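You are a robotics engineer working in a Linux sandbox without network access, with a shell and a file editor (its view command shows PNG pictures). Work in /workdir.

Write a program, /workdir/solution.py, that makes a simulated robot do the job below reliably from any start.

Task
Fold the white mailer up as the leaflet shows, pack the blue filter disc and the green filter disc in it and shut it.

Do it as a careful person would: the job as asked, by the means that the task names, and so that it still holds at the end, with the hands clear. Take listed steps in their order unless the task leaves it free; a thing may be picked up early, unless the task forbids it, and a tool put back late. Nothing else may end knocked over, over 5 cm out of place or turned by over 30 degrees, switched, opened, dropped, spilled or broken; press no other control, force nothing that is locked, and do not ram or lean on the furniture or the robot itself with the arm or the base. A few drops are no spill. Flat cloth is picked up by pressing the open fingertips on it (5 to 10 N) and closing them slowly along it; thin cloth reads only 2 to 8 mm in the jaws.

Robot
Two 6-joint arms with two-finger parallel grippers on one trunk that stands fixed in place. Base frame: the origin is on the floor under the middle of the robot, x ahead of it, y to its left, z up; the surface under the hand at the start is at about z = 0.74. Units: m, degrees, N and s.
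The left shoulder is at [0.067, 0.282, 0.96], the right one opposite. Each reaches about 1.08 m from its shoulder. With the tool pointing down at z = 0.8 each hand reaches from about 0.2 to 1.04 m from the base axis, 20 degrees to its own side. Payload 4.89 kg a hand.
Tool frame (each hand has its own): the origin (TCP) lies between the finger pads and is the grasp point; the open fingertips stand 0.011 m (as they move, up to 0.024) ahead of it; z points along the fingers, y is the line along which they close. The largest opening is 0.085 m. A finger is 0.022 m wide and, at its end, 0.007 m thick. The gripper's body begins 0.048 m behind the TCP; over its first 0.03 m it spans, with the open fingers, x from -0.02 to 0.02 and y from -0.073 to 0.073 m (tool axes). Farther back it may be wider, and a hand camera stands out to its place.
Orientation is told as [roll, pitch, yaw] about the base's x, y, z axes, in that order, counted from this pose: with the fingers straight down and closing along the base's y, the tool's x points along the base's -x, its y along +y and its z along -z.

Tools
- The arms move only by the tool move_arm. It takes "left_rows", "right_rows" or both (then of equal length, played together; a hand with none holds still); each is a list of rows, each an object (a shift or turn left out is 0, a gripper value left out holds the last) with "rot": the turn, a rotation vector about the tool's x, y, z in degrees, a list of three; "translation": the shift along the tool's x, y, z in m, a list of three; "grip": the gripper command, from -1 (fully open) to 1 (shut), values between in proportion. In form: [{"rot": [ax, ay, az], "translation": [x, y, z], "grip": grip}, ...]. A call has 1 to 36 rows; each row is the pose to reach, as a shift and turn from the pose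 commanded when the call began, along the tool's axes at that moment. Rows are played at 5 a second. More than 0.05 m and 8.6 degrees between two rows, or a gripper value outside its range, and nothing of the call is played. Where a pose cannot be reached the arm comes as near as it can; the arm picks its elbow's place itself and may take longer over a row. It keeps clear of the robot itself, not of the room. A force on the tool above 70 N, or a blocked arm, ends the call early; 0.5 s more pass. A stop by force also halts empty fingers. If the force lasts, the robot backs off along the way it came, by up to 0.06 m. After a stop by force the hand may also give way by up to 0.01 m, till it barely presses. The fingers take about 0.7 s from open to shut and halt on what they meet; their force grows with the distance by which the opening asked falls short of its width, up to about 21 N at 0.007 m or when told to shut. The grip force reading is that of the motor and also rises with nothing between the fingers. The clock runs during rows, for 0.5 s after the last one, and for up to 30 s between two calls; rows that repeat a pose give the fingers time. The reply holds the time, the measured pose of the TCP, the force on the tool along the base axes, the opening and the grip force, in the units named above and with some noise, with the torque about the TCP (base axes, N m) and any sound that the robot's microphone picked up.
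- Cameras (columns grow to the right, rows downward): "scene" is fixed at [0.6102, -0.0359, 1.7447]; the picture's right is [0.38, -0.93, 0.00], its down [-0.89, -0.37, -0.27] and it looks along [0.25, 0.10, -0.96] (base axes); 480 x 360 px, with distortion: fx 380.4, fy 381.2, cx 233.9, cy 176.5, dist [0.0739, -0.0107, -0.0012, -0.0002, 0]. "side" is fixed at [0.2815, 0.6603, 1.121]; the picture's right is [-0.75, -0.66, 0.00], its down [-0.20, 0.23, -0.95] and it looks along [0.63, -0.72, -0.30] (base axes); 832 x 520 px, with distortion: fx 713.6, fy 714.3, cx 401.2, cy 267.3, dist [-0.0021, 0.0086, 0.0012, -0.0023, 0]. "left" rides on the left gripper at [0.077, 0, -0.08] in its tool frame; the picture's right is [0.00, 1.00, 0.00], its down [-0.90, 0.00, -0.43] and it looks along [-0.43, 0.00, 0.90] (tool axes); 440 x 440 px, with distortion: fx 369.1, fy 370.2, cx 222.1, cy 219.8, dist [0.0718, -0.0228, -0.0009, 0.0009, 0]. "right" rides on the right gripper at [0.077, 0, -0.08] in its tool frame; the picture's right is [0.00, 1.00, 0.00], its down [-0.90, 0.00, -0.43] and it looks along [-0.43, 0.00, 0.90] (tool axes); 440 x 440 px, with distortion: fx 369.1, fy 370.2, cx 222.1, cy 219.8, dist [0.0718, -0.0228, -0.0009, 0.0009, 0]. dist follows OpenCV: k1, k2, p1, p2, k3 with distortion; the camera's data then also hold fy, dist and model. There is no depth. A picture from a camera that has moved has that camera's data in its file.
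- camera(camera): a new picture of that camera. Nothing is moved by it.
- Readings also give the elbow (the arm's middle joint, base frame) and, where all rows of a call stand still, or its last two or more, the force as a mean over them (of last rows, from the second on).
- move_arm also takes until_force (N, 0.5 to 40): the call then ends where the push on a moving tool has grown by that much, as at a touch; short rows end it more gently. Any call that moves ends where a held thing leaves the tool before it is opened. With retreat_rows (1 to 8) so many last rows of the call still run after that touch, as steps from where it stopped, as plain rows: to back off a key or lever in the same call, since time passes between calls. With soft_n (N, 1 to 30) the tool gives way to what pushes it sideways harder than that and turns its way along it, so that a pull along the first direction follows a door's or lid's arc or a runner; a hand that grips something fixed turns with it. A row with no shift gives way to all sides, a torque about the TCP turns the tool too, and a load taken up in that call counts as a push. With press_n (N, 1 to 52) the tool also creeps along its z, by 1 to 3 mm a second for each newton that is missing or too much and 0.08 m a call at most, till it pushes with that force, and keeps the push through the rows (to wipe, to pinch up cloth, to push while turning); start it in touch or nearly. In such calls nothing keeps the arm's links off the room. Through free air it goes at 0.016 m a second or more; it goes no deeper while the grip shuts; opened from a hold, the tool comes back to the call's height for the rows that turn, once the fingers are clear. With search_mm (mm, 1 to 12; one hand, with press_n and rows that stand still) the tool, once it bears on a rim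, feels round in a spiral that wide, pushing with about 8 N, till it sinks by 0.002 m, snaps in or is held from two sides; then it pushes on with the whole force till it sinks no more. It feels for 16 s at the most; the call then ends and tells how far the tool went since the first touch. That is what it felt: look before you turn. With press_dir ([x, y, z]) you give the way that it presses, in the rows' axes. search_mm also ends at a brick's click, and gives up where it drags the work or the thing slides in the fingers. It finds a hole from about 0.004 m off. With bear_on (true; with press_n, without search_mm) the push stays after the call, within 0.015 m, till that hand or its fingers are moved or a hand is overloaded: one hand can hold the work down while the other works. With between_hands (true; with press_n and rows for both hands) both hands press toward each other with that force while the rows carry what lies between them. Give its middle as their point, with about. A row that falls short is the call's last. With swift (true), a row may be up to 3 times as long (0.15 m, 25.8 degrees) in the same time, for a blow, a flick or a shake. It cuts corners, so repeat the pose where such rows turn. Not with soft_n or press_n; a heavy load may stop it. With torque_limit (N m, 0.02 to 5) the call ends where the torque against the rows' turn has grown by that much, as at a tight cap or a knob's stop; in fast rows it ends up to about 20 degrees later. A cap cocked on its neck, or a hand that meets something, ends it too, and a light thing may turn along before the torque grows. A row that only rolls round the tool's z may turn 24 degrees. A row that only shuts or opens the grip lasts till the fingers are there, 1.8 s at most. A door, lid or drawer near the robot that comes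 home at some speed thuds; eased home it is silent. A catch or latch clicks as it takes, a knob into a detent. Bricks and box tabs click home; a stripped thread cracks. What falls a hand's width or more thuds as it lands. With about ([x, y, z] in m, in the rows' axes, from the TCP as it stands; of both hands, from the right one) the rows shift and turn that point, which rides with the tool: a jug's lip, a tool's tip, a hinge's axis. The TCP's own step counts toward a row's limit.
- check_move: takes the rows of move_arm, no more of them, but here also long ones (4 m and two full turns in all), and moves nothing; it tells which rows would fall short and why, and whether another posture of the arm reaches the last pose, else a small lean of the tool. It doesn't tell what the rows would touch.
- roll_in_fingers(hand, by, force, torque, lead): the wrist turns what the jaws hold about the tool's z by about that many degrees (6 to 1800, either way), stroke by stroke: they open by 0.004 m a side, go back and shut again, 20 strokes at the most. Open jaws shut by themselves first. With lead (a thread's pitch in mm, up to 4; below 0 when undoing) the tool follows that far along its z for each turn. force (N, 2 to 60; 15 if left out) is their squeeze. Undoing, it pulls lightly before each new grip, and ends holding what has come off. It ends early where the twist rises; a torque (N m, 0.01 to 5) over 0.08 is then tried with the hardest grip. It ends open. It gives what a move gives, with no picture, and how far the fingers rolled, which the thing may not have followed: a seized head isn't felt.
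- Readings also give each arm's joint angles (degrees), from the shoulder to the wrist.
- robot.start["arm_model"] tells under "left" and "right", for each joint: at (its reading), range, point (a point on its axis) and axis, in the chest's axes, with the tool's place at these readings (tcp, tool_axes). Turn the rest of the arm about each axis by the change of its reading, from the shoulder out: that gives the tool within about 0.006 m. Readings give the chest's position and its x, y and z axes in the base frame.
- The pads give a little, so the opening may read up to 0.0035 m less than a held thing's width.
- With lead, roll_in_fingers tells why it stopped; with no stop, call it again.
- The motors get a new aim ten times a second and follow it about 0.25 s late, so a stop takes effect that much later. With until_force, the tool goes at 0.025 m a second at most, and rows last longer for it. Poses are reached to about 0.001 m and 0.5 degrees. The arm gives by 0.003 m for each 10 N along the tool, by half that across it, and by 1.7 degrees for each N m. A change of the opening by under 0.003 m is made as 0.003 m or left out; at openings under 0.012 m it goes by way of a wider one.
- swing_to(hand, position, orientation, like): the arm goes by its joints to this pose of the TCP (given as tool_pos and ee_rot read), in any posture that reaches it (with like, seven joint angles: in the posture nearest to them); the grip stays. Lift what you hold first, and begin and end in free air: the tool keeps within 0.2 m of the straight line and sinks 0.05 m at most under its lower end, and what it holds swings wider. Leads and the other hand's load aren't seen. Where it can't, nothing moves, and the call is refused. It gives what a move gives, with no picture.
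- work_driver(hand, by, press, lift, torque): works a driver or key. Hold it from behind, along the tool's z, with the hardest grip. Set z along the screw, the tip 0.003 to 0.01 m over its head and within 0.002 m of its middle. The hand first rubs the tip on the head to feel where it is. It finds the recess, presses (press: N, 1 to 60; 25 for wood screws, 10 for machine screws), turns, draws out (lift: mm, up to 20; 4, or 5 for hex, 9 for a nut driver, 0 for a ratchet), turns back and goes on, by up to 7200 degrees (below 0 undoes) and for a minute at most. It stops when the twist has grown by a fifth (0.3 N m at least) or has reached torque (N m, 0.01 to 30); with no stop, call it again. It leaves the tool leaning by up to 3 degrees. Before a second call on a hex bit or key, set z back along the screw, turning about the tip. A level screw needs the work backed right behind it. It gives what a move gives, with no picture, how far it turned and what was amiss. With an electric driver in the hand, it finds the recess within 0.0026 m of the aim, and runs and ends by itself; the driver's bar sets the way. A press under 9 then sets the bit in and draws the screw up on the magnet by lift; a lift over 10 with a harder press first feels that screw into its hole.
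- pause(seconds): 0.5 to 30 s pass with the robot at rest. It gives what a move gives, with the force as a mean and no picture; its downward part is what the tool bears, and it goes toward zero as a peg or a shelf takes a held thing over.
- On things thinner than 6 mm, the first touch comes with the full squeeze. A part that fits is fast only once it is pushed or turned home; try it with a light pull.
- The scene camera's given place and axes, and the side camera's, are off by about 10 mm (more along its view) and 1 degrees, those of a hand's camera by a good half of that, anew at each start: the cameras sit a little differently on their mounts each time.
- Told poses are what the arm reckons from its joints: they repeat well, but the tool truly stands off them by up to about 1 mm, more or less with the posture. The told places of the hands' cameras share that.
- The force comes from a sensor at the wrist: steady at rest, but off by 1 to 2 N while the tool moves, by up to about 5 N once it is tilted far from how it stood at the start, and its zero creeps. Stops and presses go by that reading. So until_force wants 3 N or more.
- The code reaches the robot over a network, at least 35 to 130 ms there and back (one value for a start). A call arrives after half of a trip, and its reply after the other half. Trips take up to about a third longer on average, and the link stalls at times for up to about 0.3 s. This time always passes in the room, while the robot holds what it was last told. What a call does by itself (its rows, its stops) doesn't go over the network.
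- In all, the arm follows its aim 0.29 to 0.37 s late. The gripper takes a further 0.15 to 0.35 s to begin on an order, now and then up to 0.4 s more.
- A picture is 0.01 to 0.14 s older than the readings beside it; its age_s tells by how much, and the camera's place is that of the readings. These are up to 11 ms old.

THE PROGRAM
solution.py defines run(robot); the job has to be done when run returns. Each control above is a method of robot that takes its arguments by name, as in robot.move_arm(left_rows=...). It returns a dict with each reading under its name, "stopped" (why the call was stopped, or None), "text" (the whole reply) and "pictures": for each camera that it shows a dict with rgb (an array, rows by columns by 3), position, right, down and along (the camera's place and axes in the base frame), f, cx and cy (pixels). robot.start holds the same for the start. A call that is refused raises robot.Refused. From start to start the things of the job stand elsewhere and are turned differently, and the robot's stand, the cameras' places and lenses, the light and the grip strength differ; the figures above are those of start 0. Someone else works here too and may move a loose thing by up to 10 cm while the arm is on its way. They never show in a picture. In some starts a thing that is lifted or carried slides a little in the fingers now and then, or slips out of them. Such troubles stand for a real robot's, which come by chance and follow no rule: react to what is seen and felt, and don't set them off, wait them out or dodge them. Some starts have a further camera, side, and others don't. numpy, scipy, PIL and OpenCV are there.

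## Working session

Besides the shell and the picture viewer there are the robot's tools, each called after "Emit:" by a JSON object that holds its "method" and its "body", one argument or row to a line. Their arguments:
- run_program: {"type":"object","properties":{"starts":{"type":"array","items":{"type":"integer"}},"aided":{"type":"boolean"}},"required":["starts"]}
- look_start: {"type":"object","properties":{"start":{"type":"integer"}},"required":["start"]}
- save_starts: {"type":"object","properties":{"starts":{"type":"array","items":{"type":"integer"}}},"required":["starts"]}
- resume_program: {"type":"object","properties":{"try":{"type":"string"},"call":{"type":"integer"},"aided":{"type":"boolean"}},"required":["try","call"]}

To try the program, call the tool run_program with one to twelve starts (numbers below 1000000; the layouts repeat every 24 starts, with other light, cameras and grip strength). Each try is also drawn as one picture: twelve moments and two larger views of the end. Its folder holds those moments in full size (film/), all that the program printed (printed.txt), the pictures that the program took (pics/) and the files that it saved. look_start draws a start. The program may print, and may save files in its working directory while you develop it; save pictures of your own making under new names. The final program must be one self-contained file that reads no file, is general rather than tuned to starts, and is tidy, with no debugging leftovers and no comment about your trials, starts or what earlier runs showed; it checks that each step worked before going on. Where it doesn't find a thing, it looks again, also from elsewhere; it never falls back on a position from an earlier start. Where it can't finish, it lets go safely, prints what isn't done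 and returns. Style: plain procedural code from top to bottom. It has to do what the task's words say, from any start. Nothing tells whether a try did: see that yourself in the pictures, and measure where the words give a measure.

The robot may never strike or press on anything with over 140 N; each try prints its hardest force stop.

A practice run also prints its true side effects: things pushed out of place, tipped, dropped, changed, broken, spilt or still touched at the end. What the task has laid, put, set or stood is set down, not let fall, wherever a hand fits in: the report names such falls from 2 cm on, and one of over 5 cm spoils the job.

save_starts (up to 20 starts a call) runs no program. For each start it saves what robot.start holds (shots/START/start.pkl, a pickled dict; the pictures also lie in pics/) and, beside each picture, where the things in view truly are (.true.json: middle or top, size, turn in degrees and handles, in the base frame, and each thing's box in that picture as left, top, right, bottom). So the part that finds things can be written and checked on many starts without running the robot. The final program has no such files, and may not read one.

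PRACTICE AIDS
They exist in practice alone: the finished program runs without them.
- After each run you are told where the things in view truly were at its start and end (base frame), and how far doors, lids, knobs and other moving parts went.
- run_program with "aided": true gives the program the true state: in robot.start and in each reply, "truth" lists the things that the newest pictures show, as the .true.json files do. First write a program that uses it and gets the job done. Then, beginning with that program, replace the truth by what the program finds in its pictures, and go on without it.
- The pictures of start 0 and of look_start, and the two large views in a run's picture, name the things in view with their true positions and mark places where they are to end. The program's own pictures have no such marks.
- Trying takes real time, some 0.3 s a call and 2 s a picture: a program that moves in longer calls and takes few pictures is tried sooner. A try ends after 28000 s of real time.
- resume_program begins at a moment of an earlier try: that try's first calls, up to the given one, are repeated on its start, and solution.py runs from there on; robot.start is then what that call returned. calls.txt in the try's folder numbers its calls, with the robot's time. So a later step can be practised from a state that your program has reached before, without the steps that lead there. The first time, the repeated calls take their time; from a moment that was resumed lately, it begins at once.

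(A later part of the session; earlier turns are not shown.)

Emit:
{"method": "run_program", "body": {
  "starts": [14,21,20],
  "aided": true
}}

```text
start 14: the program ran to its end; ended at 58 s after 46 calls; force stops 0; side effects: none; picture: runs/030_start14/film.png
truly, at the start (base frame, m): white mailer middle [0.851, -0.139, 0.741], turned 95.0 degrees; blue filter disc middle [0.676, 0.078, 0.749], turned 97.0 degrees; white mailer inside top [0.847, -0.139, 0.743], turned 95.0 degrees; green filter disc middle [0.667, -0.366, 0.749], turned -50.0 degrees; white mailer left lid wing middle [0.696, -0.247, 0.741], turned to 0.0 degrees (shut 90.0, open 0.0); white mailer tuck flap middle [0.61, -0.159, 0.741], turned to -0.0 degrees (shut 90.0, open 0.0); white mailer lid middle [0.687, -0.153, 0.741], turned to -0.0 degrees (shut 90.0, open 0.0); white mailer left back ear middle [0.779, -0.248, 0.741], turned to 0.0 degrees (shut 90.0, open 0.0); white mailer back wall middle [0.768, -0.146, 0.741], turned to -0.0 degrees (shut 90.0, open 0.0); white mailer right lid wing middle [0.679, -0.058, 0.741], turned to 0.0 degrees (shut 90.0, open 0.0); white mailer left wall top middle [0.864, -0.288, 0.741], turned to -0.0 degrees (shut 90.0, open 0.0); white mailer left outer wall middle [0.861, -0.253, 0.741], turned to -0.0 degrees (shut 90.0, open 0.0); white mailer left inner wall middle [0.867, -0.322, 0.741], turned to -0.0 degrees (shut 90.0, open 0.0); white mailer right back ear middle [0.761, -0.043, 0.741], turned to 0.0 degrees (shut 90.0, open 0.0)
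truly, at the end (base frame, m): white mailer middle [0.754, 0.088, 0.742], turned 110.0 degrees; blue filter disc middle [0.691, 0.41, 0.749], turned 97.0 degrees; white mailer inside top [0.751, 0.086, 0.743], turned 110.0 degrees; green filter disc middle [0.667, -0.366, 0.749], turned -50.0 degrees; white mailer right outer wall middle [0.715, 0.196, 0.742], turned to 0.0 degrees (shut 90.0, open 0.0); white mailer right back ear middle [0.643, 0.156, 0.742], turned to 0.2 degrees (shut 90.0, open 0.0); white mailer right wall top middle [0.703, 0.229, 0.742], turned to 0.1 degrees (shut 90.0, open 0.0); white mailer right inner wall middle [0.692, 0.261, 0.742], turned to 0.0 degrees (shut 90.0, open 0.0); white mailer right front ear middle [0.796, 0.212, 0.742], turned to 0.0 degrees (shut 90.0, open 0.0); white mailer back wall middle [0.676, 0.059, 0.742], turned to 0.0 degrees (shut 90.0, open 0.0); white mailer right lid wing middle [0.567, 0.121, 0.742], turned to 0.0 degrees (shut 90.0, open 0.0); white mailer left outer wall middle [0.794, -0.02, 0.742], turned to 0.0 degrees (shut 90.0, open 0.0); white mailer left front ear middle [0.866, 0.019, 0.742], turned to 0.0 degrees (shut 90.0, open 0.0); white mailer left wall top middle [0.806, -0.053, 0.742], turned to 0.1 degrees (shut 90.0, open 0.0); white mailer left inner wall middle [0.817, -0.085, 0.742], turned to 0.0 degrees (shut 90.0, open 0.0); white mailer front wall middle [0.832, 0.116, 0.742], turned to 0.0 degrees (shut 90.0, open 0.0)
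truly, parts that move: white mailer left lid wing turns from 90 (shut) to 0 (open) degrees: 0 at the start, 0 to 0 on the way, 0 at the end; white mailer tuck flap turns from 90 (shut) to 0 (open) degrees: -0 at the start, -0 to -0 on the way, -0 at the end; white mailer lid turns from 90 (shut) to 0 (open) degrees: -0 at the start, -0 to -0 on the way, -0 at the end; white mailer left back ear turns from 90 (shut) to 0 (open) degrees: 0 at the start, 0 to 0 on the way, 0 at the end; white mailer back wall turns from 90 (shut) to 0 (open) degrees: -0 at the start, -0 to -0 on the way, 0 at the end; white mailer right lid wing turns from 90 (shut) to 0 (open) degrees: 0 at the start, 0 to 0 on the way, 0 at the end; white mailer left wall top turns from 90 (shut) to 0 (open) degrees: -0 at the start, -0 to 0.1 on the way, 0.1 at the end; white mailer left outer wall turns from 90 (shut) to 0 (open) degrees: -0 at the start, -0 to -0 on the way, 0 at the end
^^^^^^^^^^^^^^^^^^^
  File "solution.py", line 158, in shift
    return play({hand: [(place + by, axes, gap)]}, **options)
  File "solution.py", line 120, in play
    need(not short, "a hand could not reach its place")
    ~~~~^^^^^^^^^^^^^^^^^^^^^^^^^^^^^^^^^^^^^^^^^^^^^^^
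  File "solution.py", line 29, in need
    raise Unfinished(trouble)
<run_path>.Unfinished: a hand could not reach its place

start 21: the program ran to its end; ended at 6 s after 5 calls; force stops 0; side effects: none; picture: runs/030_start21/film.png
truly, at the start (base frame, m): white mailer middle [0.783, 0.154, 0.741], turned -41.0 degrees; blue filter disc middle [0.727, 0.363, 0.749], turned -91.0 degrees; white mailer inside top [0.786, 0.157, 0.743], turned -41.0 degrees; green filter disc middle [0.869, -0.076, 0.749], turned -126.0 degrees; white mailer left inner wall middle [0.645, 0.275, 0.741], turned to -0.0 degrees (shut 90.0, open 0.0); white mailer left wall top middle [0.671, 0.253, 0.741], turned to -0.0 degrees (shut 90.0, open 0.0); white mailer front wall middle [0.728, 0.092, 0.741], turned to 0.0 degrees (shut 90.0, open 0.0); white mailer left outer wall middle [0.697, 0.23, 0.741], turned to -0.0 degrees (shut 90.0, open 0.0); white mailer right front ear middle [0.806, 0.025, 0.741], turned to -0.0 degrees (shut 90.0, open 0.0); white mailer left front ear middle [0.652, 0.16, 0.741], turned to -0.0 degrees (shut 90.0, open 0.0); white mailer left back ear middle [0.76, 0.283, 0.741], turned to 0.0 degrees (shut 90.0, open 0.0); white mailer left lid wing middle [0.821, 0.34, 0.741], turned to 0.0 degrees (shut 90.0, open 0.0)
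truly, at the end (base frame, m): white mailer middle [0.783, 0.154, 0.741], turned -41.0 degrees; blue filter disc middle [0.727, 0.363, 0.749], turned -91.0 degrees; white mailer inside top [0.786, 0.157, 0.743], turned -41.0 degrees; green filter disc middle [0.869, -0.076, 0.749], turned -126.0 degrees; white mailer right front ear middle [0.806, 0.025, 0.741], turned to -0.0 degrees (shut 90.0, open 0.0); white mailer left lid wing middle [0.821, 0.34, 0.741], turned to 0.0 degrees (shut 90.0, open 0.0); white mailer left back ear middle [0.76, 0.283, 0.741], turned to 0.0 degrees (shut 90.0, open 0.0); white mailer front wall middle [0.728, 0.092, 0.741], turned to 0.0 degrees (shut 90.0, open 0.0); white mailer right outer wall middle [0.869, 0.077, 0.741], turned to -0.0 degrees (shut 90.0, open 0.0); white mailer right wall top middle [0.895, 0.054, 0.741], turned to -0.0 degrees (shut 90.0, open 0.0); white mailer lid middle [0.892, 0.277, 0.741], turned to -0.0 degrees (shut 90.0, open 0.0); white mailer back wall middle [0.838, 0.216, 0.741], turned to -0.0 degrees (shut 90.0, open 0.0); white mailer left outer wall middle [0.697, 0.23, 0.741], turned to -0.0 degrees (shut 90.0, open 0.0); white mailer left wall top middle [0.671, 0.253, 0.741], turned to -0.0 degrees (shut 90.0, open 0.0); white mailer right inner wall middle [0.921, 0.032, 0.741], turned to -0.0 degrees (shut 90.0, open 0.0); white mailer left inner wall middle [0.645, 0.275, 0.741], turned to -0.0 degrees (shut 90.0, open 0.0)
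truly, parts that move: white mailer left inner wall turns from 90 (shut) to 0 (open) degrees: -0 at the start, -0 to -0 on the way, -0 at the end; white mailer left wall top turns from 90 (shut) to 0 (open) degrees: -0 at the start, -0 to -0 on the way, -0 at the end; white mailer front wall turns from 90 (shut) to 0 (open) degrees: 0 at the start, 0 to 0 on the way, 0 at the end; white mailer left outer wall turns from 90 (shut) to 0 (open) degrees: -0 at the start, -0 to -0 on the way, -0 at the end; white mailer right front ear turns from 90 (shut) to 0 (open) degrees: -0 at the start, -0 to -0 on the way, -0 at the end; white mailer left front ear turns from 90 (shut) to 0 (open) degrees: -0 at the start, -0 to -0 on the way, -0 at the end; white mailer left back ear turns from 90 (shut) to 0 (open) degrees: 0 at the start, 0 to 0 on the way, 0 at the end; white mailer left lid wing turns from 90 (shut) to 0 (open) degrees: 0 at the start, 0 to 0 on the way, 0 at the end
 for hand in NAME})
    ~~~~^^^^^^^^^^^^^^^^^^^^^^^^^^^^^^^^^^^^^^^^^^^^^^^^^^^^^^^^^^^^^^^^^^^^^^^^^^^^^^^^^^^^^^^^^^^^^^
  File "solution.py", line 120, in play
    need(not short, "a hand could not reach its place")
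    ~~~~^^^^^^^^^^^^^^^^^^^^^^^^^^^^^^^^^^^^^^^^^^^^^^^
  File "solution.py", line 29, in need
    raise Unfinished(trouble)
<run_path>.Unfinished: a hand could not reach its place

start 20: the program ran to its end; ended at 86 s after 63 calls; force stops 0; side effects: none; picture: runs/030_start20/film.png
truly, at the start (base frame, m): white mailer middle [0.87, -0.033, 0.741], turned 80.0 degrees; blue filter disc middle [0.878, 0.249, 0.749], turned -180.0 degrees; white mailer inside top [0.866, -0.032, 0.743], turned 80.0 degrees; green filter disc middle [0.967, -0.303, 0.749], turned -60.0 degrees; white mailer right lid wing middle [0.726, 0.09, 0.741], turned to 0.0 degrees (shut 90.0, open 0.0); white mailer left lid wing middle [0.691, -0.097, 0.741], turned to 0.0 degrees (shut 90.0, open 0.0); white mailer left inner wall middle [0.836, -0.214, 0.741], turned to -0.0 degrees (shut 90.0, open 0.0); white mailer left back ear middle [0.771, -0.119, 0.741], turned to 0.0 degrees (shut 90.0, open 0.0); white mailer left wall top middle [0.843, -0.181, 0.741], turned to -0.0 degrees (shut 90.0, open 0.0); white mailer right back ear middle [0.808, 0.082, 0.741], turned to 0.0 degrees (shut 90.0, open 0.0); white mailer left outer wall middle [0.849, -0.146, 0.741], turned to -0.0 degrees (shut 90.0, open 0.0); white mailer right inner wall middle [0.903, 0.148, 0.741], turned to -0.0 degrees (shut 90.0, open 0.0); white mailer tuck flap middle [0.632, 0.011, 0.741], turned to -0.0 degrees (shut 90.0, open 0.0); white mailer right wall top middle [0.897, 0.114, 0.741], turned to -0.0 degrees (shut 90.0, open 0.0); white mailer lid middle [0.708, -0.003, 0.741], turned to -0.0 degrees (shut 90.0, open 0.0); white mailer right outer wall middle [0.891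, 0.08, 0.741], turned to -0.0 degrees (shut 90.0, open 0.0)
truly, at the end (base frame, m): white mailer middle [0.788, 0.019, 0.742], turned -19.0 degrees; blue filter disc middle [0.871, 0.41, 0.749], turned -179.0 degrees; white mailer inside top [0.789, 0.023, 0.744], turned -19.0 degrees; green filter disc middle [0.967, -0.303, 0.749], turned -60.0 degrees; white mailer left outer wall middle [0.68, 0.057, 0.742], turned to -1.3 degrees (shut 90.0, open 0.0); white mailer left front ear middle [0.664, -0.024, 0.742], turned to -1.2 degrees (shut 90.0, open 0.0); white mailer left wall top middle [0.647, 0.069, 0.741], turned to 0.1 degrees (shut 90.0, open 0.0); white mailer left inner wall middle [0.615, 0.08, 0.74], turned to 0.0 degrees (shut 90.0, open 0.0); white mailer left back ear middle [0.719, 0.13, 0.743], turned to 0.0 degrees (shut 90.0, open 0.0); white mailer front wall middle [0.761, -0.059, 0.742], turned to 0.4 degrees (shut 90.0, open 0.0); white mailer right lid wing middle [0.932, 0.142, 0.742], turned to 0.0 degrees (shut 90.0, open 0.0); white mailer lid middle [0.843, 0.174, 0.742], turned to -0.1 degrees (shut 90.0, open 0.0); white mailer tuck flap middle [0.869, 0.247, 0.742], turned to 0.4 degrees (shut 90.0, open 0.0); white mailer back wall middle [0.816, 0.098, 0.742], turned to -0.6 degrees (shut 90.0, open 0.0); white mailer right back ear middle [0.912, 0.062, 0.742], turned to 0.0 degrees (shut 90.0, open 0.0); white mailer left lid wing middle [0.753, 0.206, 0.742], turned to 0.0 degrees (shut 90.0, open 0.0)
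truly, parts that move: white mailer right lid wing turns from 90 (shut) to 0 (open) degrees: 0 at the start, 0 to 0 on the way, 0 at the end; white mailer left lid wing turns from 90 (shut) to 0 (open) degrees: 0 at the start, 0 to 0 on the way, 0 at the end; white mailer left inner wall turns from 90 (shut) to 0 (open) degrees: -0 at the start, -0 to -0 on the way, 0 at the end; white mailer left back ear turns from 90 (shut) to 0 (open) degrees: 0 at the start, 0 to 0 on the way, 0 at the end; white mailer left wall top turns from 90 (shut) to 0 (open) degrees: -0 at the start, -0 to 0.1 on the way, 0.1 at the end; white mailer right back ear turns from 90 (shut) to 0 (open) degrees: 0 at the start, 0 to 0 on the way, 0 at the end; white mailer left outer wall turns from 90 (shut) to 0 (open) degrees: -0 at the start, -1.7 to -0 on the way, -1.3 at the end; white mailer right inner wall turns from 90 (shut) to 0 (open) degrees: -0 at the start, -0 to -0 on the way, -0 at the end
^^^^^^^^^^^^^^^^^^^
  File "solution.py", line 158, in shift
    return play({hand: [(place + by, axes, gap)]}, **options)
  File "solution.py", line 120, in play
    need(not short, "a hand could not reach its place")
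    ~~~~^^^^^^^^^^^^^^^^^^^^^^^^^^^^^^^^^^^^^^^^^^^^^^^
  File "solution.py", line 29, in need
    raise Unfinished(trouble)
<run_path>.Unfinished: a hand could not reach its place
```

```bash
cd /workdir/runs; for s in 14 21 20; do echo "--- $s"; grep -v '^  File\|^    ' 030_start$s/log.txt | cut -c1-330 | grep -v "disc.*scene" ; done | head -90
```

```text
--- 14
   fit rough_blank:367 [ 850.7 -135.4   95.4] 198 0.85 err -0.5 3.3 0.47 0.0s
2 survey:382 t2 L[688 9 340] F[0 0 0] w85.3 R[688 -291 340] F[-0 0 0] w85.3 |  blue:676,78,9 t0 green:667,-366,9 t0  
5 survey:382 t6 L[779 20 340] F[0 -0 0] w85.3 R[777 -301 340] F[1 1 0] w85.3 |   
   fit survey:385 [ 851. -139.   95.] 1147 0.13 err -0.2 -0.3 0.17 0.4s [ 0.7 -1.2 29.5  0.1 -0.   0.5] [-4.   4.6  2.6 -0.3 -0.1 -0.3] [ 0.   3.1  4.5  0.5  0.1 -1. ]
== survey [ 851. -139.   95.] edge None off 0.2 -0.2 -0.2 t0 
9 feel_edge:398 t10 L[324 314 16] F[-1 -2 1] w0.0 | off 0.3 -0.2 -0.1 t0   
10 feel_edge:399 t12 L[324 314 -16] F[-1 -1 1] w0.0 | off 0.3 -0.2 -0.1 t0   
11 feel_edge:402 t15 L[319 264 -17] F[-1 -0 0] w0.0 | off 0.2 -0.2 -0.2 t0  ['stopped in row 12 (left hand): the force on the tool changed by as much as was asked; the commanded pose now l'] 
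12 feel_edge:404 t16 L[319 264 -17] F[-0 9 3] w0.0 | off 0.2 -0.2 -0.2 t0   
13 feel_edge:409 t17 L[321 280 -15] F[-1 -2 1] w0.0 | off 0.2 -0.2 -0.2 t0   
14 feel_edge:410 t18 L[321 280 144] F[-0 -1 1] w0.0 | off 0.3 -0.2 -0.1 t0   
== edge [ 851. -139.   95.] edge 570.1192456534588 off 0.3 -0.2 -0.1 t0 
16 stand_by:432 t22 R[-147 275 280] F[0 -1 1] w85.3 | off 0.2 -0.2 -0.1 t0   
18 pick_disc:452 t23 L[231 189 170] F[-1 -0 1] w85.3 | off 0.2 -0.2 -0.2 t0   
   disc blue left [676.7  77.7] err [ 0.7 -0.3]
20 pick_disc:452 t25 L[232 165 55] F[-1 -1 1] w85.3 | off 0.3 -0.4 -0.1 t0   
   disc blue left [675.2  78. ] err [-0.8  0. ]
22 pick_disc:459 t26 L[231 156 27] F[0 -1 1] w85.3 | off 0.3 -0.4 -0.1 t0   
23 pick_disc:460 t27 L[232 156 7] F[-0 -1 1] w85.3 | off 0.3 -0.4 -0.1 t0   
24 pick_disc:461 t30 L[232 156 6] F[-1 -2 0] w54.2 | off 0.3 -0.4 -0.1 t0   
25 pick_disc:462 t31 L[232 156 29] F[-0 -1 -0] w54.2 | off 0.3 -0.4 -0.1 t0  blue:676,78,32 t0  
26 clear_disc:569 t34 L[561 111 29] F[-1 -1 0] w54.2 | off 0.3 -0.2 -0.1 t0  blue:692,410,32 t0  
27 set_down:469 t36 L[561 112 6] F[-1 -1 4] w54.2 | off 0.3 -0.2 -0.1 t0  blue:691,410,9 t0  
28 set_down:473 t37 L[561 112 6] F[-0 -1 3] w54.2 | off 0.3 -0.2 -0.1 t0   
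29 set_down:474 t39 L[561 112 7] F[-0 -1 1] w61.7 | off 0.3 -0.2 -0.1 t0   
30 clear_disc:571 t40 L[561 112 47] F[-1 -1 0] w61.7 | off 0.3 -0.2 -0.1 t0   
31 stand_by:432 t42 L[571 211 281] F[-0 -1 1] w85.3 | off 0.3 -0.2 -0.1 t0   
34 stroke:593 t46 L[120 50 92] F[0 -1 1] w85.3 R[-121 -47 93] F[1 0 0] w85.3 | off 0.3 -0.3 -0.2 t0   
35 stroke:594 t48 L[121 48 35] F[-0 -1 0] w85.3 R[-121 -47 35] F[1 0 1] w85.3 | off 0.3 -0.3 -0.2 t0   
   fit locate_blank:580 [ 851.9 -138.8   95.2] 304 0.12 err 0.7 -0.1 0.30 0.0s
39 stroke:599 t54 L[328 133 5] F[0 -0 1] w85.3 R[141 20 4] F[-2 1 3] w85.3 | off 234.3 76.8 14.7 t0   
40 stroke:603 t56 L[112 38 154] F[-0 -1 0] w85.3 R[-113 -40 154] F[1 0 0] w85.3 | off 0.2 0.7 0.4 t0   
   fit locate_blank:580 [755.6  87.4 110.4] 376 0.20 err 1.2 -0.4 0.41 0.0s
46 find_disc:420 t58 R[-113 -37 201] F[1 -0 0] w85.3 | off 0.8 1.0 -0.4 t0  ['right hand out of reach, approached as far as the arm can: row 2 (row 2: joint 3 at its end (1 is at the shoul'] 
Traceback (most recent call last):
<run_path>.Unfinished: a hand could not reach its place

--- 21
   fit rough_blank:367 [772.2 136.8 -41.1] 324 0.38 err -10.9 -17.0 0.44 0.0s
2 survey:382 t3 L[697 327 340] F[0 -0 0] w85.2 R[696 27 341] F[0 0 -0] w85.2 |  blue:727,363,9 t0 green:869,-76,9 t0  
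5 survey:382 t6 L[779 336 340] F[0 -0 0] w85.2 R[776 17 339] F[-0 0 -0] w85.2 |  ['right hand out of reach, approached as far as the arm can: row 10 (row 10: joint 3 at its end (1 is at the sho'] 
Traceback (most recent call last):
<run_path>.Unfinished: a hand could not reach its place

--- 20
   fit rough_blank:367 [881.7 -42.9  79.2] 313 0.52 err 11.8 -9.7 -0.35 0.0s
2 survey:382 t2 L[719 117 340] F[0 -0 -1] w85.2 R[719 -182 340] F[-0 -0 -0] w85.2 |  blue:878,249,9 t0 green:967,-303,9 t0  
5 survey:382 t6 L[791 127 340] F[-0 -1 -0] w85.2 R[791 -194 340] F[0 -0 -0] w85.2 |   
   fit survey:385 [869.7 -32.5  79.6] 1257 0.12 err -0.2 0.7 0.04 0.3s [-4.6  0.6  8.  -0.8 -0.2 -0.5] [-3.2 -1.1  5.2 -0.3 -0.5  0.3] [-1.5 -0.5  5.7  0.5 -0.1 -0.9]
== survey [869.7 -32.5  79.6] edge None off -0.6 -0.3 -0.0 t0 
9 feel_edge:398 t10 L[239 410 14] F[0 -1 1] w0.0 | off -0.8 -0.2 -0.1 t0   
10 feel_edge:399 t12 L[239 410 -15] F[0 -0 1] w0.0 | off -0.8 -0.2 -0.1 t0   
11 feel_edge:402 t19 L[266 262 -15] F[0 2 0] w0.0 | off -0.6 -0.3 -0.0 t0  ['stopped in row 33 (left hand): the force on the tool changed by as much as was asked; the commanded pose now l'] 
12 feel_edge:404 t20 L[266 262 -15] F[-1 12 0] w0.0 | off -0.6 -0.3 -0.0 t0   
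13 feel_edge:409 t21 L[263 278 -15] F[0 -1 -0] w0.0 | off -0.6 -0.3 -0.0 t0   
14 feel_edge:410 t22 L[264 279 145] F[0 -0 0] w0.0 | off -0.6 -0.3 -0.0 t0   
== edge [869.7 -32.5  79.6] edge 670.5192456534589 off -0.6 -0.3 -0.0 t0 
16 stand_by:432 t26 R[-305 127 280] F[0 -0 0] w85.2 | off -0.6 -0.3 -0.0 t0   
18 pick_disc:452 t28 L[268 78 170] F[-0 0 0] w85.2 | off -0.6 -0.3 -0.0 t0   
   disc blue left [878.5 249.2] err [0.5 0.2]
20 pick_disc:452 t29 L[277 52 56] F[-1 -0 0] w85.2 | off -0.7 -0.1 -0.1 t0   
   disc blue left [876.8 249.2] err [-1.2  0.2]
22 pick_disc:459 t30 L[278 44 25] F[-0 0 0] w85.2 | off -0.7 -0.1 -0.1 t0   
23 pick_disc:460 t32 L[279 44 7] F[1 0 1] w85.2 | off -0.7 -0.1 -0.1 t0   
24 pick_disc:461 t35 L[278 43 7] F[0 -1 3] w54.9 | off -0.7 -0.1 -0.1 t0   
25 pick_disc:462 t36 L[278 44 29] F[-0 -1 -0] w54.9 | off -0.7 -0.1 -0.1 t0  blue:877,249,30 t0  
26 clear_disc:569 t37 L[371 64 25] F[-0 -0 -0] w0.0 | off -0.6 -0.3 -0.0 t0  blue:878,259,9 t0 ['stopped in row 4 (left hand): the held thing left the tool; the commanded pose is now the measured one'] 
27 clear_disc:569 t39 L[435 78 25] F[-1 -0 0] w0.0 | off -0.6 -0.3 -0.0 t0   
28 set_down:469 t41 L[435 78 2] F[0 -0 1] w0.0 | off -0.6 -0.3 -0.0 t0  ['stopped in row 7 (left hand): the force on the tool changed by as much as was asked; the commanded pose now li'] 
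29 set_down:473 t42 L[435 78 3] F[1 -0 0] w0.0 | off -0.6 -0.3 -0.0 t0   
30 set_down:474 t44 L[435 79 9] F[0 0 0] w61.5 | off -0.6 -0.3 -0.0 t0   
31 clear_disc:571 t45 L[435 79 48] F[-0 -0 -0] w61.5 | off -0.6 -0.3 -0.0 t0   
32 stand_by:432 t48 L[402 256 281] F[-0 -1 0] w85.2 | off -0.7 -0.3 -0.1 t0   
34 stand_by:432 t49 R[-305 126 280] F[-0 0 -0] w85.2 | off -0.7 -0.3 -0.1 t0   
36 pick_disc:452 t52 L[281 79 170] F[-0 -0 0] w85.2 | off -0.6 -0.3 -0.0 t0   
   disc blue left [879.2 259.2] err [1.2 0.2]
38 pick_disc:452 t53 L[286 53 55] F[0 -1 1] w85.2 | off -0.7 -0.1 -0.1 t0   
   disc blue left [877.9 259.1] err [-0.1  0.1]
40 pick_disc:459 t54 L[288 45 26] F[0 -0 -0] w85.2 | off -0.7 -0.1 -0.1 t0   
41 pick_disc:460 t56 L[289 44 7] F[-0 0 1] w85.2 | off -0.7 -0.1 -0.1 t0   
42 pick_disc:461 t58 L[288 45 7] F[-0 -1 0] w54.9 | off -0.7 -0.1 -0.1 t0   
43 pick_disc:462 t59 L[288 45 28] F[0 -0 -0] w54.9 | off -0.7 -0.1 -0.1 t0  blue:878,259,31 t0  
44 clear_disc:569 t61 L[436 79 29] F[-0 0 -0] w54.9 | off -0.6 -0.3 -0.0 t0  blue:871,410,31 t0  
45 set_down:469 t64 L[436 79 7] F[-0 0 2] w54.9 | off -0.6 -0.3 -0.0 t0  blue:872,410,9 t0 ['stopped in row 7 (left hand): the force on the tool changed by as much as was asked; the commanded pose now li'] 
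46 set_down:473 t64 L[436 80 8] F[0 -0 0] w54.9 | off -0.6 -0.3 -0.0 t0   
47 set_down:474 t66 L[436 80 9] F[0 -0 0] w61.5 | off -0.6 -0.3 -0.0 t0   
48 clear_disc:571 t67 L[436 80 49] F[0 -0 -0] w61.5 | off -0.6 -0.3 -0.0 t0   
49 stand_by:432 t70 L[403 256 280] F[-0 -0 1] w85.2 | off -0.7 -0.3 -0.1 t0   
52 stroke:593 t73 L[58 205 94] F[1 0 0] w85.2 R[-121 -48 95] F[0 0 0] w85.2 | off -0.8 -0.2 -0.1 t0   
```

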